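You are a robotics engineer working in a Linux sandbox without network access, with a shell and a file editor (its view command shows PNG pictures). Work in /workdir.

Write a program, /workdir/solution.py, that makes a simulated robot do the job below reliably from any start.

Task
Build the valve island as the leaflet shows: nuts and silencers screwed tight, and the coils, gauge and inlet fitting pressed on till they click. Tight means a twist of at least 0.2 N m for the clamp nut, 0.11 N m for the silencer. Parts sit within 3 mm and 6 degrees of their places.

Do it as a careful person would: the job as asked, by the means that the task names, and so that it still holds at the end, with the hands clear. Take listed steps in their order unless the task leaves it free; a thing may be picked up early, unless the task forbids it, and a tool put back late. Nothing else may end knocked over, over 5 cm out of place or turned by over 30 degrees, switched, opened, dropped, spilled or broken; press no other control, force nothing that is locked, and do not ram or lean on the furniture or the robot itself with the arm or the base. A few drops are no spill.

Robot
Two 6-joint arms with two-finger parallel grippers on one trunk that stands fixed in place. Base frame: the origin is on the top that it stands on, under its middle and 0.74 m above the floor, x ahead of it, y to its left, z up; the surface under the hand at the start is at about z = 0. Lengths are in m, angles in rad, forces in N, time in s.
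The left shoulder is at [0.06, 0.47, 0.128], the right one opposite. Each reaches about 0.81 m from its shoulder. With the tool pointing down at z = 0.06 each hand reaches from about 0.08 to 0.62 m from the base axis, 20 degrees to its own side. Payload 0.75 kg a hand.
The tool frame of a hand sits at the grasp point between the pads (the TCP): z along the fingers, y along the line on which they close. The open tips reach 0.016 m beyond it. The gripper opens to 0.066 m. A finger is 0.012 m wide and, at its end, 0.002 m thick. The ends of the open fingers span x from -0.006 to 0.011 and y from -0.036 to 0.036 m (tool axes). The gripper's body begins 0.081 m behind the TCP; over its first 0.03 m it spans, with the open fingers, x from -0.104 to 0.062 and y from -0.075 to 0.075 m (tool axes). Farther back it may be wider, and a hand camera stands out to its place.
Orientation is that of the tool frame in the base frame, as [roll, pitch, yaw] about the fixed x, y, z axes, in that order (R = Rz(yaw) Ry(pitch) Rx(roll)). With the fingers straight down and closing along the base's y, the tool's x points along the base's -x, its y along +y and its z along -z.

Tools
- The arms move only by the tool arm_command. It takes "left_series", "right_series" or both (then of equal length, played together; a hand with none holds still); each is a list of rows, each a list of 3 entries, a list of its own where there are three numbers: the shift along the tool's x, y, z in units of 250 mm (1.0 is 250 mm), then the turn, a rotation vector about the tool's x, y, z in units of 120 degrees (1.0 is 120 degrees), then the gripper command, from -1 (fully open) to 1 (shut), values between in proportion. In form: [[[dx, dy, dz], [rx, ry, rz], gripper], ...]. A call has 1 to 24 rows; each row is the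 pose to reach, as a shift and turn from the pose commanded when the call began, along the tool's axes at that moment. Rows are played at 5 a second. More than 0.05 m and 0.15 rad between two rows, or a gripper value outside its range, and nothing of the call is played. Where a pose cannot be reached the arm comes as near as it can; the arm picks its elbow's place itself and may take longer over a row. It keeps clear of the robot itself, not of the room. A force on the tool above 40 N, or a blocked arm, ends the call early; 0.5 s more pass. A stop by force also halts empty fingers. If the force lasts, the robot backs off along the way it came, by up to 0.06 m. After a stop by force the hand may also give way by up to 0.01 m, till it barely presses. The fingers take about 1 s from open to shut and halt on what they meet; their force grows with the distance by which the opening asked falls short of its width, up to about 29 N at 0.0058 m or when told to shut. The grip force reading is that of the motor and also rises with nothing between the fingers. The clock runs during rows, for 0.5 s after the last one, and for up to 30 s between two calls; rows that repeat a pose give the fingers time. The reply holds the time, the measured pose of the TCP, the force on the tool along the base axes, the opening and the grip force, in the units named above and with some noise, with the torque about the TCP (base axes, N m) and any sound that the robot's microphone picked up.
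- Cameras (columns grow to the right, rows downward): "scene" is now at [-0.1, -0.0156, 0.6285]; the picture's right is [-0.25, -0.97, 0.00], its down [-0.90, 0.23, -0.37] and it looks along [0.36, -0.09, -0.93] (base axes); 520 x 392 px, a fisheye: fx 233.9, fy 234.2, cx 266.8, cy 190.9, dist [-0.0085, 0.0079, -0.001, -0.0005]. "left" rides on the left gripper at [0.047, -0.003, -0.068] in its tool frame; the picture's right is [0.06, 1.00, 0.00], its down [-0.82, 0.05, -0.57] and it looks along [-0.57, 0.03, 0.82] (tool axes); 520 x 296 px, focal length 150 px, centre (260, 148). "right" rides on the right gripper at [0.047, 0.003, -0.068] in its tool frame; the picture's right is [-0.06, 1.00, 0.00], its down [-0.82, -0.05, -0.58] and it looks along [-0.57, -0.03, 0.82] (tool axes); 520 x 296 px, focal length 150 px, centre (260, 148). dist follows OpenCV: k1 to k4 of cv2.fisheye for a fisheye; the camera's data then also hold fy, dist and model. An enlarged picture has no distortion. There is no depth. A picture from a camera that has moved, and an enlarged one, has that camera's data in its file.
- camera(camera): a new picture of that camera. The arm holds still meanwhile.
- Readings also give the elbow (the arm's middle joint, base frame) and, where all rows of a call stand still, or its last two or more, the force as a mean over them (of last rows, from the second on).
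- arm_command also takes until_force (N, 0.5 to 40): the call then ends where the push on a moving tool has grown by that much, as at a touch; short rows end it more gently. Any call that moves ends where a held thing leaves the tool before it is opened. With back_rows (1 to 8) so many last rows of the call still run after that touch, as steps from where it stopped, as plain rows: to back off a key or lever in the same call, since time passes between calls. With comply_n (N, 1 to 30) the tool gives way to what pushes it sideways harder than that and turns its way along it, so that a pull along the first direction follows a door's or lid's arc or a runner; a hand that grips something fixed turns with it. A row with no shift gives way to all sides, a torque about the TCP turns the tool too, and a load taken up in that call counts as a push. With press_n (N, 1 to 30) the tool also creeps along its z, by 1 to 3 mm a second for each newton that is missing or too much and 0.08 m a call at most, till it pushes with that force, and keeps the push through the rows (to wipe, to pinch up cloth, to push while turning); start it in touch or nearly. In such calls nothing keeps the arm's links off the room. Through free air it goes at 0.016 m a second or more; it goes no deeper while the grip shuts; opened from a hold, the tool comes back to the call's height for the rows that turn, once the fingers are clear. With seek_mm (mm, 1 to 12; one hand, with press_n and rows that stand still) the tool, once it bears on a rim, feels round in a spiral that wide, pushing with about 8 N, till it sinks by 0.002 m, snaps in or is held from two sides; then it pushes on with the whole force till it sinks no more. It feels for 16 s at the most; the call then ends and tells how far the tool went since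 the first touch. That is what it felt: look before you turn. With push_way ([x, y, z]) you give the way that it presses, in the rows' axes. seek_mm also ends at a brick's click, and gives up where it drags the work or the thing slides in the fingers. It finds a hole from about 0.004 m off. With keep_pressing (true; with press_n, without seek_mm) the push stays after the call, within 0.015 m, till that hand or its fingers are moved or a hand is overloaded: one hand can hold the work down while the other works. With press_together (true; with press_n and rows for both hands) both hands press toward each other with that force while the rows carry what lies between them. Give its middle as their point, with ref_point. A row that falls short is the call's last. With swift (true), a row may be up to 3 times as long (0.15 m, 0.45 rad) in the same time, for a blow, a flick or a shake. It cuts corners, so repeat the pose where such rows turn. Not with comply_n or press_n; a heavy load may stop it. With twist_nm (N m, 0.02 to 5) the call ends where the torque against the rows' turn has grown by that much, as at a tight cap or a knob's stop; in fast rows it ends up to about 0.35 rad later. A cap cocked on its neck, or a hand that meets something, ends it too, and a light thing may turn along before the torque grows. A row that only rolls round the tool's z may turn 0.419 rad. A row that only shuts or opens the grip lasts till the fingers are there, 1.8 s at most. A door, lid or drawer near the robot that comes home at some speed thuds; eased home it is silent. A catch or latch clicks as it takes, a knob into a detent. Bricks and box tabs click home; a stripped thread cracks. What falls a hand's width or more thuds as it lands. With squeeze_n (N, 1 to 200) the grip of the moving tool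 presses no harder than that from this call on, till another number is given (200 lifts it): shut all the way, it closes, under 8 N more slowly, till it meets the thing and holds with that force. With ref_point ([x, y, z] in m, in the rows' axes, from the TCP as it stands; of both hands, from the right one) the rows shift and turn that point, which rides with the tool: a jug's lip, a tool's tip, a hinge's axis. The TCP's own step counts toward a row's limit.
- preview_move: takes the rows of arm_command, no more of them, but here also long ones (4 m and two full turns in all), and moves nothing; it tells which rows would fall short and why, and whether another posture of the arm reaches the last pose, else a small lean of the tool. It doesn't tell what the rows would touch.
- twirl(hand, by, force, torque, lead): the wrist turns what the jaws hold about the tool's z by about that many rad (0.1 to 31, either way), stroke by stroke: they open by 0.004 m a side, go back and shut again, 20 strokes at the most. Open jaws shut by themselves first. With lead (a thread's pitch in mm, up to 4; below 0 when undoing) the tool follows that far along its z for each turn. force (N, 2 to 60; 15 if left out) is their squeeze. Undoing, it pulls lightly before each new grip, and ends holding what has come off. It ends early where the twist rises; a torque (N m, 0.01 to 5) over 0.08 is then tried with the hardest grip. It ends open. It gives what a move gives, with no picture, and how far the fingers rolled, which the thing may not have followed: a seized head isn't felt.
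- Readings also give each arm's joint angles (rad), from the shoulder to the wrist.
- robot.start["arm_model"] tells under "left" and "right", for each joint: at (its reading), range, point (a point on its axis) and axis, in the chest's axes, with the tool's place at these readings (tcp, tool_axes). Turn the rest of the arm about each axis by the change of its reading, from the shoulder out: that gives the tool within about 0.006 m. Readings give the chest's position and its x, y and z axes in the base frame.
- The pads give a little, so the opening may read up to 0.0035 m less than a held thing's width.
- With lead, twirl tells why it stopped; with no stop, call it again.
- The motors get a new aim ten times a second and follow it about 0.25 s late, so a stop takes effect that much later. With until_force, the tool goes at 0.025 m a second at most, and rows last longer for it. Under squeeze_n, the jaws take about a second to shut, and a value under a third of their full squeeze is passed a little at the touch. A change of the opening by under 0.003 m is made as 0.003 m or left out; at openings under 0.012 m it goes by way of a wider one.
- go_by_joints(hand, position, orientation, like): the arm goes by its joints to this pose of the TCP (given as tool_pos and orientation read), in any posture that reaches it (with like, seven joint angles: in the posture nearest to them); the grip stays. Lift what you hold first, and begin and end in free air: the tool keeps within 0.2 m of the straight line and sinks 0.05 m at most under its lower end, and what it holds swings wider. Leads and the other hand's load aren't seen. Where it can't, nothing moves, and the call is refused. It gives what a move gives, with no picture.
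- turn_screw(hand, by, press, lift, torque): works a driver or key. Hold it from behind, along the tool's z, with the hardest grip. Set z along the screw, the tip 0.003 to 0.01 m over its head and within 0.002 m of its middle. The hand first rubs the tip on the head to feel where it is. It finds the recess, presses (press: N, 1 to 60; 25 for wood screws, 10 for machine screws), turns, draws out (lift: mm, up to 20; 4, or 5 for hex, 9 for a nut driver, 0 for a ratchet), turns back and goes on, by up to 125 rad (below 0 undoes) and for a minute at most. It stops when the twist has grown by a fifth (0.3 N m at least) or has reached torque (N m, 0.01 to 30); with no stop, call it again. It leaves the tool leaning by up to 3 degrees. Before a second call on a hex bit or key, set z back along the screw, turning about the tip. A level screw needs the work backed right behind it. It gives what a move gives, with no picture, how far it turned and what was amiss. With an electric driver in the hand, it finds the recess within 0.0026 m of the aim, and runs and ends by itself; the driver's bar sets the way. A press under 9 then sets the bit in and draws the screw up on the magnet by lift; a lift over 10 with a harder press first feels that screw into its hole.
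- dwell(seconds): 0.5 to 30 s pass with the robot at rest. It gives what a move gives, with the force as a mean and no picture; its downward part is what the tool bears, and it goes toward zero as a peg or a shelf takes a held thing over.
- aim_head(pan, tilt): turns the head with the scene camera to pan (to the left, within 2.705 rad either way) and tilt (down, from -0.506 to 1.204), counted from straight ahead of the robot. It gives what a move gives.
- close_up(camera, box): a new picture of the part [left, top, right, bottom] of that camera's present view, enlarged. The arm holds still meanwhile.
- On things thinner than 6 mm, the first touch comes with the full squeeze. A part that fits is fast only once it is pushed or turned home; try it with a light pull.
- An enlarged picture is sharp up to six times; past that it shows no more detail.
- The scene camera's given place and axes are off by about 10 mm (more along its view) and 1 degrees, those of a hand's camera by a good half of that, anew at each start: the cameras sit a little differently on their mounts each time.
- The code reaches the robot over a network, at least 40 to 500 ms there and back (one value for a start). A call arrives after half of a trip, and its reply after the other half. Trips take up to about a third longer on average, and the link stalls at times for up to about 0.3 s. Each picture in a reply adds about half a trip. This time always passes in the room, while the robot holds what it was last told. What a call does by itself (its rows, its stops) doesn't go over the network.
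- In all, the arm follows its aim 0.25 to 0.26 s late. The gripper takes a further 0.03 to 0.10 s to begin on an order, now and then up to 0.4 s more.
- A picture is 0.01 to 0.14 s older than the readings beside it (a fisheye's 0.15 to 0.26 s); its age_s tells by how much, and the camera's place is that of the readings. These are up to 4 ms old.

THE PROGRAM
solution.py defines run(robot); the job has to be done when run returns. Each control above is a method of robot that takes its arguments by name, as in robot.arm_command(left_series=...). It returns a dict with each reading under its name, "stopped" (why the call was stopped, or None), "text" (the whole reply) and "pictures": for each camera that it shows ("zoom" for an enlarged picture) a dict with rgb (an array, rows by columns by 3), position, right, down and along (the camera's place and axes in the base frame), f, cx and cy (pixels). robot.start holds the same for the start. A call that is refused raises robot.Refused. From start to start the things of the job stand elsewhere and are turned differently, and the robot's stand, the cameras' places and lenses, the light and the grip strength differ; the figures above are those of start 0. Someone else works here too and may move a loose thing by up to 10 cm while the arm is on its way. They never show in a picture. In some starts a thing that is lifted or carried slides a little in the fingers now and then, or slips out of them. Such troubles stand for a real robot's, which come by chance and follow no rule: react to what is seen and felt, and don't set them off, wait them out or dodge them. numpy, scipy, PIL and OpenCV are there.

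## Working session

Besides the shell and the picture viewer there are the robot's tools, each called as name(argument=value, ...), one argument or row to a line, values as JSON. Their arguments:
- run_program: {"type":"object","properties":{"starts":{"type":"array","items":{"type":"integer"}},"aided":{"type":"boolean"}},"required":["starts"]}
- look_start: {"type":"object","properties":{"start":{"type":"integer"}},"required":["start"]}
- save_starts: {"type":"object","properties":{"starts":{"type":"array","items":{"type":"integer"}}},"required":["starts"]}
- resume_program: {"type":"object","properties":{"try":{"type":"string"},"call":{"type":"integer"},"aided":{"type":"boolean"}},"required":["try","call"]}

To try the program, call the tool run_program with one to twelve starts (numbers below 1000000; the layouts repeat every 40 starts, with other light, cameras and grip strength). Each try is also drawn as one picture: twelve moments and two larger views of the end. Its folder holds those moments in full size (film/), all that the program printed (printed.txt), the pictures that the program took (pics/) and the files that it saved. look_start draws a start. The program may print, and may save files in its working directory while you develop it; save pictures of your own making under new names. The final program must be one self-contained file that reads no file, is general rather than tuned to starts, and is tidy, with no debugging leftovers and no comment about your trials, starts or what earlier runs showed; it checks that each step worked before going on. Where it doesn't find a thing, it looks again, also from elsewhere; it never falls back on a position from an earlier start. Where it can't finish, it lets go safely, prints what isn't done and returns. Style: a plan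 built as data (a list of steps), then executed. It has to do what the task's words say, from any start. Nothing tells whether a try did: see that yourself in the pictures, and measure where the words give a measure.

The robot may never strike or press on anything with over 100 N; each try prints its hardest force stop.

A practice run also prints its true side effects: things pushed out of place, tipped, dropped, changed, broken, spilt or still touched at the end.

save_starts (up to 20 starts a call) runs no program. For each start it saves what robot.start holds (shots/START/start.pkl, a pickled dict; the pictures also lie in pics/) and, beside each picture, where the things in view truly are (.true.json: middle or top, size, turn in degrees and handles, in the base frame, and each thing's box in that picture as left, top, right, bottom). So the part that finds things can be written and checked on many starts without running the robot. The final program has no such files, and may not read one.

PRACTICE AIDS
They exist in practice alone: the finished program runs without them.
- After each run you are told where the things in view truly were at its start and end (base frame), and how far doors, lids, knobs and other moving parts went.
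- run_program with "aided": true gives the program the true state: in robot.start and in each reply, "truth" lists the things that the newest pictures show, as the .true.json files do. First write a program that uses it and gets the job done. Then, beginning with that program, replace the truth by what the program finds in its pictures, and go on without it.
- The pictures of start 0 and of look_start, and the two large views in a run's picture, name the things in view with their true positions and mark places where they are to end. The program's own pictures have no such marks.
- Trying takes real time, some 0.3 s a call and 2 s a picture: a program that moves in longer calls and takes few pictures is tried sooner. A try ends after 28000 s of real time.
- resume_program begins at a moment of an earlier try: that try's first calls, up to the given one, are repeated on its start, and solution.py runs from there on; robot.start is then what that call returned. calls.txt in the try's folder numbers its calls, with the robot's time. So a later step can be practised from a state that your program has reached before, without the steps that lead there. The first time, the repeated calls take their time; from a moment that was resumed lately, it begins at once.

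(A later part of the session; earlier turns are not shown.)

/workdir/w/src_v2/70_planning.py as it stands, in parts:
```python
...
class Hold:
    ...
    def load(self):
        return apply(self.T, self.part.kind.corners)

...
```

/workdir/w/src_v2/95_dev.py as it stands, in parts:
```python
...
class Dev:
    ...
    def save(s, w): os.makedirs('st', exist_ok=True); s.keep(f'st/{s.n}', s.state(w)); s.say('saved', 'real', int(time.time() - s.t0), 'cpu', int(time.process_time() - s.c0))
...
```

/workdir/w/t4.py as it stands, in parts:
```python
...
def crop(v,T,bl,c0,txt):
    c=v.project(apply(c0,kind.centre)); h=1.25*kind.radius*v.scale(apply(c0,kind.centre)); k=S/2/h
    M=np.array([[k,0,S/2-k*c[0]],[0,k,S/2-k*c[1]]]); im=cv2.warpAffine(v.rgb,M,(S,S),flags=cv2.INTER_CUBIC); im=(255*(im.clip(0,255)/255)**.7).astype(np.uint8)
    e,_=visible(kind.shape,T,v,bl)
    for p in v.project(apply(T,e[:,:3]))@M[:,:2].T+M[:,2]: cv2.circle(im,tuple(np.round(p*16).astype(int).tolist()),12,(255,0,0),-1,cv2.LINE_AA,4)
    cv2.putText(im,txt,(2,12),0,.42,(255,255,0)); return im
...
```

run_program(
  starts=[132,133,134,135,136,137,138,139,140,141,142,143],
  aided=false,
)

```text
start 132: the program ran to its end; ended at 2036 s after 1436 calls; force stops 0; side effects: none; picture: runs/050_start132/film.png
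truly, at the start (base frame, m): clamp bar middle [0.412, 0.032, 0.005], turned 70.0 degrees; seal plate middle [0.28, 0.337, 0.017], turned -90.0 degrees; blue valve middle [0.384, 0.462, 0.028], turned 72.0 degrees; seal plate middle [0.28, 0.289, 0.017], turned -90.0 degrees; red valve middle [0.459, 0.203, 0.028], turned -127.0 degrees; seal plate middle [0.28, 0.241, 0.017], turned -90.0 degrees; blue valve middle [0.377, 0.205, 0.028], turned -163.0 degrees; seal plate middle [0.28, 0.193, 0.017], turned -90.0 degrees; silver valve middle [0.208, -0.029, 0.028], turned -10.0 degrees; solenoid coil middle [0.368, -0.355, 0.013], turned 162.0 degrees; solenoid coil middle [0.13, -0.115, 0.013], turned 54.0 degrees; solenoid coil middle [0.213, -0.384, 0.013], turned -77.0 degrees; solenoid coil middle [0.407, -0.25, 0.013], turned -176.0 degrees; clamp nut middle [0.506, 0.087, 0.008], turned -95.0 degrees; clamp nut middle [0.468, -0.173, 0.008], turned 95.0 degrees; silencer middle [0.344, -0.242, 0.009], turned -78.0 degrees
truly, at the end (base frame, m): clamp bar middle [0.285, -0.051, 0.075], turned 90.0 degrees; seal plate middle [0.3, 0.01, 0.035], turned -90.0 degrees; blue valve middle [0.3, 0.01, 0.065], turned -90.0 degrees; red valve middle [0.3, -0.03, 0.065], turned -89.0 degrees; blue valve middle [0.3, -0.07, 0.065], turned -90.0 degrees; seal plate middle [0.3, -0.11, 0.035], turned 90.0 degrees; silver valve middle [0.3, -0.11, 0.065], turned -90.0 degrees; solenoid coil middle [0.315, -0.07, 0.083], turned -90.0 degrees; solenoid coil middle [0.314, 0.01, 0.083], turned 89.0 degrees; solenoid coil middle [0.315, -0.11, 0.083], turned 1.0 degrees; solenoid coil middle [0.315, -0.03, 0.083], turned -90.0 degrees; clamp nut middle [0.286, 0.042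, 0.087], turned -71.0 degrees; clamp nut middle [0.286, -0.142, 0.087], turned 70.0 degrees; silencer middle [0.318, -0.188, 0.048], turned 140.0 degrees; silencer middle [0.318, 0.088, 0.048], turned 52.0 degrees; inlet fitting middle [0.281, -0.188, 0.037], turned 149.0 degrees
blue valve: the left arm was stopped: stopped in row 6 (left hand): the held thing left the tool; the commanded pose is now the measured one
the blue valve is not where it was
clamp nut: the fingers did not close on the clamp nut
clamp nut: the clamp nut is not where it was
inlet fitting: the inlet fitting does not sit at its place
the valve island is built

start 133: the program ran to its end; ended at 2112 s after 1275 calls; force stops 0; side effects: none; picture: runs/050_start133/film.png
truly, at the start (base frame, m): clamp bar middle [0.415, -0.022, 0.005], turned -94.0 degrees; seal plate middle [0.281, 0.337, 0.017], turned -89.0 degrees; blue valve middle [0.217, -0.078, 0.028], turned 159.0 degrees; seal plate middle [0.28, 0.289, 0.017], turned -90.0 degrees; red valve middle [0.484, -0.116, 0.028], turned -59.0 degrees; seal plate middle [0.28, 0.241, 0.017], turned -90.0 degrees; blue valve middle [0.32, 0.403, 0.028], turned -30.0 degrees; seal plate middle [0.28, 0.193, 0.017], turned -90.0 degrees; silver valve middle [0.471, 0.33, 0.028], turned 50.0 degrees; solenoid coil middle [0.562, -0.422, 0.013], turned 87.0 degrees; solenoid coil middle [0.467, -0.19, 0.013], turned 164.0 degrees; solenoid coil middle [0.143, -0.068, 0.013], turned -59.0 degrees; solenoid coil middle [0.528, -0.279, 0.013], turned 36.0 degrees; clamp nut middle [0.348, 0.187, 0.008], turned 115.0 degrees; clamp nut middle [0.389, 0.29, 0.008], turned -159.0 degrees; silencer middle [0.367,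 -0.068, 0.009], turned -122.0 degrees
truly, at the end (base frame, m): clamp bar middle [0.286, -0.051, 0.075], turned -90.0 degrees; seal plate middle [0.3, 0.01, 0.035], turned -91.0 degrees; blue valve middle [0.3, -0.07, 0.065], turned -91.0 degrees; red valve middle [0.3, -0.03, 0.065], turned -90.0 degrees; blue valve middle [0.3, 0.01, 0.065], turned -90.0 degrees; seal plate middle [0.3, -0.11, 0.035], turned -91.0 degrees; silver valve middle [0.3, -0.11, 0.065], turned -90.0 degrees; solenoid coil middle [0.315, -0.11, 0.083], turned -180.0 degrees; solenoid coil middle [0.315, -0.03, 0.083], turned 180.0 degrees; solenoid coil middle [0.315, 0.01, 0.083], turned -90.0 degrees; solenoid coil middle [0.315, -0.07, 0.083], turned 89.0 degrees; clamp nut middle [0.286, -0.142, 0.087], turned 30.0 degrees; clamp nut middle [0.286, 0.042, 0.087], turned -78.0 degrees; silencer middle [0.318, 0.088, 0.048], turned -71.0 degrees; silencer middle [0.318, -0.188, 0.048], turned -158.0 degrees; inlet fitting middle [0.281, -0.188, 0.037], turned -31.0 degrees
seal plate: the fingers did not close on the seal plate
seal plate: the seal plate is not where it was
inlet fitting: the inlet fitting does not sit at its place
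inlet fitting: the inlet fitting does not sit at its place
the valve island is built

start 134: the program ran to its end; ended at 1744 s after 1151 calls; force stops 0; side effects: none; picture: runs/050_start134/film.png
truly, at the start (base frame, m): clamp bar middle [0.426, -0.092, 0.005], turned -91.0 degrees; seal plate middle [0.28, 0.337, 0.017], turned -90.0 degrees; blue valve middle [0.497, -0.038, 0.028], turned 122.0 degrees; seal plate middle [0.28, 0.289, 0.017], turned -90.0 degrees; red valve middle [0.386, 0.388, 0.028], turned 165.0 degrees; seal plate middle [0.28, 0.241, 0.017], turned -90.0 degrees; blue valve middle [0.435, 0.217, 0.028], turned 53.0 degrees; seal plate middle [0.28, 0.193, 0.017], turned -90.0 degrees; silver valve middle [0.081, 0.261, 0.028], turned -157.0 degrees; solenoid coil middle [0.355, -0.199, 0.013], turned -63.0 degrees; solenoid coil middle [0.35, -0.061, 0.013], turned 174.0 degrees; solenoid coil middle [0.214, -0.03, 0.013], turned 18.0 degrees; solenoid coil middle [0.512, -0.196, 0.013], turned 145.0 degrees; clamp nut middle [0.249, 0.076, 0.008], turned 173.0 degrees; clamp nut middle [0.217, -0.275, 0.008], turned 107.0 degrees; silencer middle [0.498, -0.244, 0.009], turned -105.0 degrees
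truly, at the end (base frame, m): clamp bar middle [0.287, -0.051, 0.075], turned -90.0 degrees; seal plate middle [0.3, 0.01, 0.035], turned -90.0 degrees; blue valve middle [0.3, -0.07, 0.065], turned -90.0 degrees; red valve middle [0.3, -0.03, 0.065], turned -89.0 degrees; blue valve middle [0.3, 0.01, 0.065], turned -91.0 degrees; seal plate middle [0.301, -0.11, 0.035], turned 90.0 degrees; silver valve middle [0.3, -0.11, 0.065], turned -90.0 degrees; solenoid coil middle [0.315, -0.11, 0.083], turned 0.0 degrees; solenoid coil middle [0.315, -0.03, 0.083], turned 91.0 degrees; solenoid coil middle [0.315, 0.01, 0.083], turned 91.0 degrees; solenoid coil middle [0.315, -0.07, 0.083], turned 90.0 degrees; clamp nut middle [0.286, 0.042, 0.087], turned 36.0 degrees; clamp nut middle [0.286, -0.142, 0.087], turned 59.0 degrees; silencer middle [0.318, 0.088, 0.048], turned 61.0 degrees; silencer middle [0.318, -0.188, 0.048], turned -160.0 degrees; inlet fitting middle [0.281, -0.188, 0.037], turned 91.0 degrees
the valve island is built

start 135: the program ran to its end; ended at 1670 s after 1413 calls; force stops 0; side effects: none; picture: runs/050_start135/film.png
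truly, at the start (base frame, m): clamp bar middle [0.257, 0.112, 0.005], turned -92.0 degrees; seal plate middle [0.221, -0.437, 0.017], turned 92.0 degrees; blue valve middle [0.363, -0.131, 0.028], turned 32.0 degrees; seal plate middle [0.22, -0.389, 0.017], turned 90.0 degrees; red valve middle [0.311, -0.438, 0.028], turned 107.0 degrees; seal plate middle [0.22, -0.341, 0.017], turned 90.0 degrees; blue valve middle [0.261, -0.152, 0.028], turned 176.0 degrees; seal plate middle [0.22, -0.293, 0.017], turned 90.0 degrees; silver valve middle [0.328, -0.276, 0.028], turned 81.0 degrees; solenoid coil middle [0.055, 0.084, 0.013], turned 79.0 degrees; solenoid coil middle [0.343, -0.027, 0.013], turned 24.0 degrees; solenoid coil middle [0.361, 0.102, 0.013], turned 148.0 degrees; solenoid coil middle [0.251, 0.401, 0.013], turned -100.0 degrees; clamp nut middle [0.06, -0.102, 0.008], turned 102.0 degrees; clamp nut middle [0.031, -0.176, 0.008], turned -132.0 degrees; silencer middle [0.143, 0.09, 0.009], turned 39.0 degrees
truly, at the end (base frame, m): clamp bar middle [0.214, -0.05, 0.075], turned -90.0 degrees; blue valve middle [0.2, -0.03, 0.065], turned 90.0 degrees; red valve middle [0.2, -0.07, 0.065], turned 90.0 degrees; blue valve middle [0.2, -0.11, 0.065], turned 90.0 degrees; silver valve middle [0.2, 0.01, 0.065], turned 90.0 degrees; solenoid coil middle [0.185, -0.07, 0.083], turned 90.0 degrees; solenoid coil middle [0.185, -0.11, 0.083], turned 90.0 degrees; solenoid coil middle [0.185, -0.03, 0.083], turned 90.0 degrees; solenoid coil middle [0.185, 0.01, 0.083], turned -179.0 degrees; clamp nut middle [0.214, 0.042, 0.087], turned 147.0 degrees; clamp nut middle [0.214, -0.142, 0.087], turned -33.0 degrees; silencer middle [0.182, 0.088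, 0.048], turned -86.0 degrees; silencer middle [0.182, -0.188, 0.048], turned 138.0 degrees; inlet fitting middle [0.219, 0.088, 0.037], turned 90.0 degrees; pressure gauge middle [0.219, -0.188, 0.038], turned 90.0 degrees
the valve island is built

start 136: the program ran to its end; ended at 1951 s after 1885 calls; force stops 0; side effects: none; picture: runs/050_start136/film.png
truly, at the start (base frame, m): clamp bar middle [0.386, -0.01, 0.005], turned 33.0 degrees; seal plate middle [0.23, 0.337, 0.017], turned -90.0 degrees; blue valve middle [0.331, 0.145, 0.028], turned 154.0 degrees; seal plate middle [0.23, 0.289, 0.017], turned -90.0 degrees; red valve middle [0.155, 0.339, 0.028], turned 91.0 degrees; seal plate middle [0.23, 0.241, 0.017], turned -90.0 degrees; blue valve middle [0.152, 0.017, 0.028], turned 7.0 degrees; seal plate middle [0.23, 0.193, 0.017], turned -90.0 degrees; silver valve middle [0.409, 0.139, 0.028], turned 32.0 degrees; solenoid coil middle [0.423, -0.133, 0.013], turned 54.0 degrees; solenoid coil middle [0.381, -0.183, 0.013], turned 130.0 degrees; solenoid coil middle [0.135, -0.18, 0.013], turned 69.0 degrees; solenoid coil middle [0.275, -0.501, 0.013], turned 160.0 degrees; clamp nut middle [0.202, -0.089, 0.008], turned -75.0 degrees; clamp nut middle [0.441, -0.189, 0.008], turned 60.0 degrees; silencer middle [0.329, -0.005, 0.009], turned 134.0 degrees
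truly, at the end (base frame, m): clamp bar middle [0.236, -0.049, 0.075], turned 90.0 degrees; seal plate middle [0.25, 0.01, 0.035], turned -90.0 degrees; blue valve middle [0.25, 0.01, 0.065], turned -91.0 degrees; red valve middle [0.25, -0.03, 0.065], turned -91.0 degrees; blue valve middle [0.25, -0.07, 0.065], turned -90.0 degrees; seal plate middle [0.25, -0.11, 0.035], turned -90.0 degrees; silver valve middle [0.25, -0.11, 0.065], turned -90.0 degrees; solenoid coil middle [0.265, 0.01, 0.083], turned 90.0 degrees; solenoid coil middle [0.265, -0.07, 0.083], turned 180.0 degrees; solenoid coil middle [0.265, -0.03, 0.083], turned 90.0 degrees; solenoid coil middle [0.265, -0.11, 0.083], turned -91.0 degrees; clamp nut middle [0.236, 0.042, 0.087], turned -23.0 degrees; clamp nut middle [0.236, -0.142, 0.087], turned -10.0 degrees; silencer middle [0.268, 0.088, 0.048], turned -54.0 degrees; silencer middle [0.268, -0.188, 0.048], turned -103.0 degrees; inlet fitting middle [0.231, -0.188, 0.037], turned 30.0 degrees
inlet fitting: the inlet fitting is not where it was
the valve island is built

start 137: the program ran to its end; ended at 2015 s after 1162 calls; force stops 0; side effects: none; picture: runs/050_start137/film.png
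truly, at the start (base frame, m): clamp bar middle [0.168, -0.049, 0.005], turned -76.0 degrees; seal plate middle [0.28, 0.337, 0.017], turned -90.0 degrees; blue valve middle [0.449, 0.214, 0.028], turned 5.0 degrees; seal plate middle [0.28, 0.289, 0.017], turned -90.0 degrees; red valve middle [0.483, 0.033, 0.028], turned -88.0 degrees; seal plate middle [0.28, 0.241, 0.017], turned -90.0 degrees; blue valve middle [0.448, 0.121, 0.028], turned -100.0 degrees; seal plate middle [0.28, 0.193, 0.017], turned -90.0 degrees; silver valve middle [0.521, 0.276, 0.028], turned 45.0 degrees; solenoid coil middle [0.404, 0.066, 0.013], turned -164.0 degrees; solenoid coil middle [0.068, -0.108, 0.013], turned 105.0 degrees; solenoid coil middle [0.376, -0.212, 0.013], turned 31.0 degrees; solenoid coil middle [0.469, -0.05, 0.013], turned -9.0 degrees; clamp nut middle [0.442, -0.285, 0.008], turned 6.0 degrees; clamp nut middle [0.519, 0.168, 0.008], turned 31.0 degrees; silencer middle [0.409, -0.024, 0.009], turned -109.0 degrees
truly, at the end (base frame, m): clamp bar middle [0.286, -0.05, 0.075], turned -90.0 degrees; seal plate middle [0.3, 0.01, 0.035], turned -90.0 degrees; blue valve middle [0.3, 0.01, 0.065], turned -90.0 degrees; red valve middle [0.3, -0.03, 0.065], turned -91.0 degrees; blue valve middle [0.3, -0.07, 0.065], turned -90.0 degrees; seal plate middle [0.3, -0.11, 0.035], turned 90.0 degrees; silver valve middle [0.3, -0.11, 0.065], turned -90.0 degrees; solenoid coil middle [0.315, 0.01, 0.083], turned -90.0 degrees; solenoid coil middle [0.315, -0.07, 0.083], turned 179.0 degrees; solenoid coil middle [0.315, -0.11, 0.083], turned 90.0 degrees; solenoid coil middle [0.315, -0.03, 0.083], turned 0.0 degrees; clamp nut middle [0.286, -0.142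, 0.087], turned -18.0 degrees; clamp nut middle [0.286, 0.042, 0.087], turned -102.0 degrees; silencer middle [0.318, 0.088, 0.048], turned -71.0 degrees; silencer middle [0.318, -0.188, 0.048], turned 15.0 degrees; inlet fitting middle [0.281, -0.188, 0.037], turned -29.0 degrees
the valve island is built

start 138: the program ran to its end; ended at 1920 s after 1321 calls; force stops 0; side effects: none; picture: runs/050_start138/film.png
truly, at the start (base frame, m): clamp bar middle [0.162, 0.163, 0.005], turned -127.0 degrees; seal plate middle [0.28, 0.437, 0.017], turned -90.0 degrees; blue valve middle [0.178, 0.377, 0.028], turned 142.0 degrees; seal plate middle [0.28, 0.389, 0.017], turned -90.0 degrees; red valve middle [0.388, 0.044, 0.028], turned -127.0 degrees; seal plate middle [0.28, 0.341, 0.017], turned -90.0 degrees; blue valve middle [0.197, -0.007, 0.028], turned -11.0 degrees; seal plate middle [0.28, 0.293, 0.017], turned -90.0 degrees; silver valve middle [0.407, 0.247, 0.028], turned -135.0 degrees; solenoid coil middle [0.37, -0.034, 0.013], turned 100.0 degrees; solenoid coil middle [0.401, -0.08, 0.013], turned 72.0 degrees; solenoid coil middle [0.45, 0.075, 0.013], turned 168.0 degrees; solenoid coil middle [0.363, -0.126, 0.013], turned -6.0 degrees; clamp nut middle [0.373, 0.363, 0.008], turned 35.0 degrees; clamp nut middle [0.442, 0.126, 0.008], turned 88.0 degrees; silencer middle [0.352, -0.417, 0.009], turned -171.0 degrees
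truly, at the end (base frame, m): clamp bar middle [0.287, 0.049, 0.075], turned -90.0 degrees; seal plate middle [0.3, 0.11, 0.035], turned -90.0 degrees; blue valve middle [0.3, 0.11, 0.065], turned -90.0 degrees; red valve middle [0.3, 0.07, 0.065], turned -90.0 degrees; blue valve middle [0.3, 0.03, 0.065], turned -90.0 degrees; seal plate middle [0.3, -0.01, 0.035], turned -90.0 degrees; silver valve middle [0.3, -0.009, 0.065], turned -90.0 degrees; solenoid coil middle [0.315, 0.07, 0.083], turned 0.0 degrees; solenoid coil middle [0.315, 0.03, 0.083], turned 90.0 degrees; solenoid coil middle [0.315, 0.11, 0.083], turned 90.0 degrees; solenoid coil middle [0.315, -0.01, 0.083], turned 91.0 degrees; clamp nut middle [0.286, 0.142, 0.087], turned 114.0 degrees; clamp nut middle [0.286, -0.042, 0.087], turned -12.0 degrees; silencer middle [0.318, -0.088, 0.048], turned -160.0 degrees; silencer middle [0.318, 0.188, 0.048], turned -69.0 degrees; inlet fitting middle [0.281, -0.088, 0.037], turned 90.0 degrees
the valve island is built

start 139: the program ran to its end; ended at 1992 s after 1478 calls; force stops 0; side effects: none; picture: runs/050_start139/film.png
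truly, at the start (base frame, m): clamp bar middle [0.414, -0.083, 0.005], turned 73.0 degrees; seal plate middle [0.23, 0.437, 0.017], turned -90.0 degrees; blue valve middle [0.413, 0.255, 0.028], turned 146.0 degrees; seal plate middle [0.23, 0.389, 0.017], turned -90.0 degrees; red valve middle [0.318, 0.432, 0.028], turned -78.0 degrees; seal plate middle [0.23, 0.341, 0.017], turned -90.0 degrees; blue valve middle [0.163, 0.177, 0.028], turned 58.0 degrees; seal plate middle [0.23, 0.293, 0.017], turned -90.0 degrees; silver valve middle [0.406, 0.343, 0.028], turned -94.0 degrees; solenoid coil middle [0.077, -0.126, 0.013], turned -143.0 degrees; solenoid coil middle [0.14, 0.043, 0.013], turned -12.0 degrees; solenoid coil middle [0.308, -0.342, 0.013], turned -29.0 degrees; solenoid coil middle [0.236, -0.449, 0.013], turned -92.0 degrees; clamp nut middle [0.201, -0.061, 0.008], turned 6.0 degrees; clamp nut middle [0.399, 0.135, 0.008], turned 160.0 degrees; silencer middle [0.315, 0.112, 0.009], turned 31.0 degrees
truly, at the end (base frame, m): clamp bar middle [0.236, 0.05, 0.075], turned 90.0 degrees; seal plate middle [0.25, 0.11, 0.035], turned -90.0 degrees; blue valve middle [0.25, 0.11, 0.065], turned -90.0 degrees; red valve middle [0.25, 0.07, 0.065], turned -90.0 degrees; blue valve middle [0.25, 0.03, 0.065], turned -90.0 degrees; seal plate middle [0.25, -0.01, 0.035], turned -90.0 degrees; silver valve middle [0.25, -0.01, 0.065], turned -90.0 degrees; solenoid coil middle [0.265, 0.07, 0.083], turned -90.0 degrees; solenoid coil middle [0.265, 0.11, 0.083], turned -90.0 degrees; solenoid coil middle [0.265, 0.03, 0.083], turned -1.0 degrees; solenoid coil middle [0.265, -0.01, 0.083], turned 0.0 degrees; clamp nut middle [0.236, -0.042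, 0.087], turned -90.0 degrees; clamp nut middle [0.236, 0.142, 0.087], turned -92.0 degrees; silencer middle [0.268, 0.188, 0.048], turned 109.0 degrees; silencer middle [0.268, -0.088, 0.048], turned -178.0 degrees; inlet fitting middle [0.231, -0.088, 0.037], turned 31.0 degrees
clamp bar: the clamp bar does not sit at its place
coil: the coil is not where it was
the valve island is built

start 140: the program ran to its end; ended at 1918 s after 1162 calls; force stops 0; side effects: none; picture: runs/050_start140/film.png
truly, at the start (base frame, m): clamp bar middle [0.131, 0.039, 0.005], turned -116.0 degrees; seal plate middle [0.28, 0.287, 0.017], turned -90.0 degrees; blue valve middle [0.174, 0.244, 0.028], turned -42.0 degrees; seal plate middle [0.28, 0.239, 0.017], turned -90.0 degrees; red valve middle [0.358, -0.302, 0.028], turned -71.0 degrees; seal plate middle [0.28, 0.191, 0.017], turned -90.0 degrees; blue valve middle [0.236, 0.43, 0.028], turned -1.0 degrees; seal plate middle [0.28, 0.143, 0.017], turned -90.0 degrees; silver valve middle [0.432, 0.248, 0.028], turned 109.0 degrees; solenoid coil middle [0.156, -0.315, 0.013], turned 48.0 degrees; solenoid coil middle [0.325, -0.549, 0.013], turned -161.0 degrees; solenoid coil middle [0.456, -0.507, 0.013], turned 73.0 degrees; solenoid coil middle [0.548, -0.281, 0.013], turned -102.0 degrees; clamp nut middle [0.38, 0.015, 0.008], turned -69.0 degrees; clamp nut middle [0.468, 0.005, 0.008], turned 86.0 degrees; silencer middle [0.425, -0.364, 0.009], turned -179.0 degrees
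truly, at the end (base frame, m): clamp bar middle [0.286, -0.1, 0.075], turned -90.0 degrees; blue valve middle [0.3, -0.12, 0.065], turned -90.0 degrees; red valve middle [0.3, -0.08, 0.065], turned -90.0 degrees; blue valve middle [0.3, -0.04, 0.065], turned -90.0 degrees; seal plate middle [0.3, -0.16, 0.035], turned 90.0 degrees; silver valve middle [0.3, -0.16, 0.065], turned -90.0 degrees; solenoid coil middle [0.315, -0.08, 0.083], turned 90.0 degrees; solenoid coil middle [0.315, -0.16, 0.083], turned -91.0 degrees; solenoid coil middle [0.315, -0.12, 0.083], turned 179.0 degrees; solenoid coil middle [0.315, -0.04, 0.083], turned -1.0 degrees; clamp nut middle [0.286, -0.008, 0.087], turned 67.0 degrees; clamp nut middle [0.286, -0.192, 0.087], turned -2.0 degrees; silencer middle [0.318, -0.238, 0.048], turned -153.0 degrees; silencer middle [0.318, 0.038, 0.048], turned -71.0 degrees; inlet fitting middle [0.281, -0.238, 0.037], turned -30.0 degrees; pressure gauge middle [0.281, 0.038, 0.038], turned -90.0 degrees
the valve island is built

start 141: the program ran to its end; ended at 1914 s after 1301 calls; force stops 0; side effects: none; picture: runs/050_start141/film.png
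truly, at the start (base frame, m): clamp bar middle [0.5, 0.199, 0.005], turned 95.0 degrees; seal plate middle [0.28, 0.337, 0.017], turned -90.0 degrees; blue valve middle [0.464, -0.068, 0.028], turned 91.0 degrees; seal plate middle [0.28, 0.289, 0.017], turned -90.0 degrees; red valve middle [0.324, 0.42, 0.028], turned -83.0 degrees; seal plate middle [0.28, 0.241, 0.017], turned -90.0 degrees; blue valve middle [0.134, 0.248, 0.028], turned 130.0 degrees; seal plate middle [0.28, 0.193, 0.017], turned -90.0 degrees; silver valve middle [0.429, 0.086, 0.028], turned -137.0 degrees; solenoid coil middle [0.361, -0.06, 0.013], turned -102.0 degrees; solenoid coil middle [0.419, -0.241, 0.013], turned -60.0 degrees; solenoid coil middle [0.44, -0.169, 0.013], turned 102.0 degrees; solenoid coil middle [0.43, -0.506, 0.013], turned -142.0 degrees; clamp nut middle [0.494, 0.025, 0.008], turned -55.0 degrees; clamp nut middle [0.38, 0.016, 0.008], turned -162.0 degrees; silencer middle [0.515, -0.247, 0.009], turned 0.0 degrees
truly, at the end (base frame, m): clamp bar middle [0.287, -0.051, 0.075], turned 90.0 degrees; seal plate middle [0.3, 0.01, 0.035], turned -90.0 degrees; blue valve middle [0.3, -0.07, 0.065], turned -90.0 degrees; red valve middle [0.3, -0.03, 0.065], turned -91.0 degrees; blue valve middle [0.3, 0.01, 0.065], turned -91.0 degrees; seal plate middle [0.3, -0.11, 0.035], turned 90.0 degrees; silver valve middle [0.3, -0.11, 0.065], turned -90.0 degrees; solenoid coil middle [0.315, 0.01, 0.083], turned -179.0 degrees; solenoid coil middle [0.315, -0.07, 0.083], turned 0.0 degrees; solenoid coil middle [0.315, -0.03, 0.083], turned 179.0 degrees; solenoid coil middle [0.315, -0.11, 0.083], turned -90.0 degrees; clamp nut middle [0.286, 0.042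, 0.087], turned 46.0 degrees; clamp nut middle [0.286, -0.142, 0.087], turned -147.0 degrees; silencer middle [0.318, 0.088, 0.048], turned 52.0 degrees; silencer middle [0.318, -0.188, 0.048], turned -158.0 degrees; inlet fitting middle [0.281, -0.188, 0.037], turned -29.0 degrees
silencer: the silencer is not where it was
the valve island is built

start 142: the program ran to its end; ended at 2340 s after 1355 calls; force stops 0; side effects: none; picture: runs/050_start142/film.png
truly, at the start (base frame, m): clamp bar middle [0.421, -0.042, 0.005], turned -94.0 degrees; seal plate middle [0.28, 0.387, 0.017], turned -90.0 degrees; blue valve middle [0.487, 0.357, 0.028], turned 87.0 degrees; seal plate middle [0.28, 0.339, 0.017], turned -90.0 degrees; red valve middle [0.528, 0.437, 0.028], turned 26.0 degrees; seal plate middle [0.28, 0.291, 0.017], turned -90.0 degrees; blue valve middle [0.165, -0.034, 0.028], turned 71.0 degrees; seal plate middle [0.28, 0.243, 0.017], turned -90.0 degrees; silver valve middle [0.392, 0.276, 0.028], turned -62.0 degrees; solenoid coil middle [0.246, -0.086, 0.013], turned 32.0 degrees; solenoid coil middle [0.171, -0.195, 0.013], turned 152.0 degrees; solenoid coil middle [0.392, -0.181, 0.013], turned -157.0 degrees; solenoid coil middle [0.164, -0.137, 0.013], turned 177.0 degrees; clamp nut middle [0.494, 0.245, 0.008], turned -169.0 degrees; clamp nut middle [0.413, 0.204, 0.008], turned -14.0 degrees; silencer middle [0.443, -0.031, 0.016], turned 79.0 degrees
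truly, at the end (base frame, m): clamp bar middle [0.286, -0.001, 0.075], turned -90.0 degrees; seal plate middle [0.3, 0.06, 0.035], turned -90.0 degrees; blue valve middle [0.3, 0.06, 0.065], turned -90.0 degrees; red valve middle [0.3, 0.02, 0.065], turned -90.0 degrees; blue valve middle [0.3, -0.02, 0.065], turned -90.0 degrees; seal plate middle [0.3, -0.06, 0.035], turned -90.0 degrees; silver valve middle [0.3, -0.06, 0.065], turned -90.0 degrees; solenoid coil middle [0.315, 0.06, 0.083], turned 90.0 degrees; solenoid coil middle [0.315, -0.06, 0.083], turned 179.0 degrees; solenoid coil middle [0.315, -0.02, 0.083], turned -90.0 degrees; solenoid coil middle [0.315, 0.02, 0.083], turned 90.0 degrees; clamp nut middle [0.286, 0.092, 0.087], turned 29.0 degrees; clamp nut middle [0.286, -0.092, 0.087], turned -127.0 degrees; silencer middle [0.318, 0.138, 0.048], turned 50.0 degrees; silencer middle [0.318, -0.138, 0.048], turned -127.0 degrees; inlet fitting middle [0.281, -0.138, 0.037], turned -30.0 degrees
the valve island is built

start 143: the program ran to its end; ended at 2167 s after 1261 calls; force stops 0; side effects: none; picture: runs/050_start143/film.png
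truly, at the start (base frame, m): clamp bar middle [0.352, -0.011, 0.005], turned 94.0 degrees; seal plate middle [0.28, 0.437, 0.017], turned -90.0 degrees; blue valve middle [0.253, 0.492, 0.028], turned -102.0 degrees; seal plate middle [0.28, 0.389, 0.017], turned -90.0 degrees; red valve middle [0.388, 0.376, 0.028], turned -175.0 degrees; seal plate middle [0.28, 0.341, 0.017], turned -90.0 degrees; blue valve middle [0.201, 0.086, 0.028], turned 106.0 degrees; seal plate middle [0.28, 0.293, 0.017], turned -90.0 degrees; silver valve middle [0.507, 0.482, 0.028], turned 69.0 degrees; solenoid coil middle [0.486, 0.001, 0.013], turned -166.0 degrees; solenoid coil middle [0.407, -0.174, 0.013], turned -77.0 degrees; solenoid coil middle [0.166, -0.089, 0.013], turned -52.0 degrees; solenoid coil middle [0.375, -0.266, 0.013], turned -14.0 degrees; clamp nut middle [0.498, 0.214, 0.008], turned -129.0 degrees; clamp nut middle [0.541, -0.021, 0.008], turned -175.0 degrees; silencer middle [0.354, -0.326, 0.009], turned -4.0 degrees
truly, at the end (base frame, m): clamp bar middle [0.286, 0.05, 0.075], turned 90.0 degrees; seal plate middle [0.3, 0.11, 0.035], turned -90.0 degrees; blue valve middle [0.3, 0.11, 0.065], turned -90.0 degrees; red valve middle [0.3, 0.07, 0.065], turned -90.0 degrees; blue valve middle [0.3, 0.03, 0.065], turned -90.0 degrees; seal plate middle [0.3, -0.01, 0.035], turned -90.0 degrees; silver valve middle [0.3, -0.01, 0.065], turned -89.0 degrees; solenoid coil middle [0.315, 0.11, 0.083], turned 0.0 degrees; solenoid coil middle [0.315, 0.03, 0.083], turned -1.0 degrees; solenoid coil middle [0.315, 0.07, 0.083], turned -90.0 degrees; solenoid coil middle [0.315, -0.01, 0.083], turned 0.0 degrees; clamp nut middle [0.286, 0.142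, 0.087], turned -49.0 degrees; clamp nut middle [0.286, -0.042, 0.087], turned -142.0 degrees; silencer middle [0.318, -0.088, 0.048], turned -163.0 degrees; silencer middle [0.318, 0.188, 0.048], turned -114.0 degrees; inlet fitting middle [0.281, -0.088, 0.037], turned 30.0 degrees
clamp bar: no hand could take the clamp bar where it lay
clamp nut: the clamp nut has slipped out of the fingers
the valve island is built
```

```bash
cd /workdir; cat > w/ends.py <<'E'
import sys,glob
from PIL import Image, ImageDraw
runs=sorted(glob.glob(f'/workdir/runs/{sys.argv[1]}_*'))
W=Image.new('RGB',(640*3,400*((len(runs)+2)//3)))
for k,r in enumerate(runs):
    f=Image.open(r+'/film.png').convert('RGB').crop((640,600,1280,1000)); ImageDraw.Draw(f).text((2,2),r[-3:],fill=(255,255,255)); W.paste(f,((k%3)*640,(k//3)*400))
W.save('/workdir/w/c.png')
E
ls runs/050_start132/film; ls runs/050_start132/pics | grep png | sort -n | tail -5; python3 - <<'E'
import glob,json,numpy as np,re
from PIL import Image, ImageDraw
runs=sorted(glob.glob('/workdir/runs/050_*'))
for r in runs[:3]:
    fs=sorted(glob.glob(r+'/pics/*_zoom.png'),key=lambda f:int(f.split('/')[-1].split('_')[0]))
    print(r,len(fs),fs[-1])
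E
```

```text
00_0s.png
01_60s.png
02_117s.png
03_211s.png
04_329s.png
05_516s.png
06_723s.png
07_975s.png
08_1179s.png
09_1450s.png
10_1694s.png
11_2036s.png
1487_zoom.png
1490_zoom.png
1491_right.png
1495_zoom.png
1496_right.png
/workdir/runs/050_start132 148 /workdir/runs/050_start132/pics/1495_zoom.png
/workdir/runs/050_start133 173 /workdir/runs/050_start133/pics/1339_zoom.png
/workdir/runs/050_start134 132 /workdir/runs/050_start134/pics/1210_zoom.png
```

```bash
cd /workdir; cat > w/gauges.py <<'E'
import glob,json,sys,numpy as np,cv2
from PIL import Image, ImageDraw
G=eval(sys.argv[2]); tiles=[]
for s,(x,y) in G.items():
    r=glob.glob(f'/workdir/runs/{sys.argv[1]}_start{s}')[0]
    fs=sorted(glob.glob(r+'/pics/*_zoom.png'),key=lambda f:int(f.split('/')[-1].split('_')[0]))
    for f in fs[::-1]:
        d=json.load(open(f[:-3]+'json')); R=np.array([d['right'],d['down'],d['along']]); 
        if d['position'][2]>0.35: continue
        l=R@(np.array([x,y,0.056])-d['position']); uv=l[:2]/l[2]*d['f']+(d['cx'],d['cy'])
        if l[2]>0 and 90<uv[0]<430 and 60<uv[1]<236 and d['f']/l[2]>1500:
            g=np.linspace(.04,-.04,300); P=np.stack([x+g[:,None]+0*g,y+g[None,:]+0*g[:,None],np.full((300,300),.056)],-1)
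            L=(P-d['position'])@R.T; U=(L[...,:2]/L[...,2:]*d['f']+(d['cx'],d['cy'])).astype(np.float32)
            im=Image.fromarray(cv2.remap(np.array(Image.open(f).convert('RGB')),U,None,cv2.INTER_CUBIC)); ImageDraw.Draw(im).text((2,2),f'{s} {f.split("/")[-1]} of {fs[-1].split("/")[-1]}',fill=(255,255,0)); tiles.append(im); break
    else: print('none',s)
W=Image.new('RGB',(1200,300*((len(tiles)+3)//4)))
for k,t in enumerate(tiles): W.paste(t,(k%4*300,k//4*300))
W.save('/workdir/w/c.png')
E
python3 w/gauges.py 050 "{132:(.281,.088),133:(.281,.088),134:(.281,.088),135:(.219,-.188),136:(.231,.088),137:(.281,.088),138:(.281,.188),139:(.231,.188),140:(.281,.038),141:(.281,.088),142:(.281,.138),143:(.281,.188)}"
```

```text
(no output)
```

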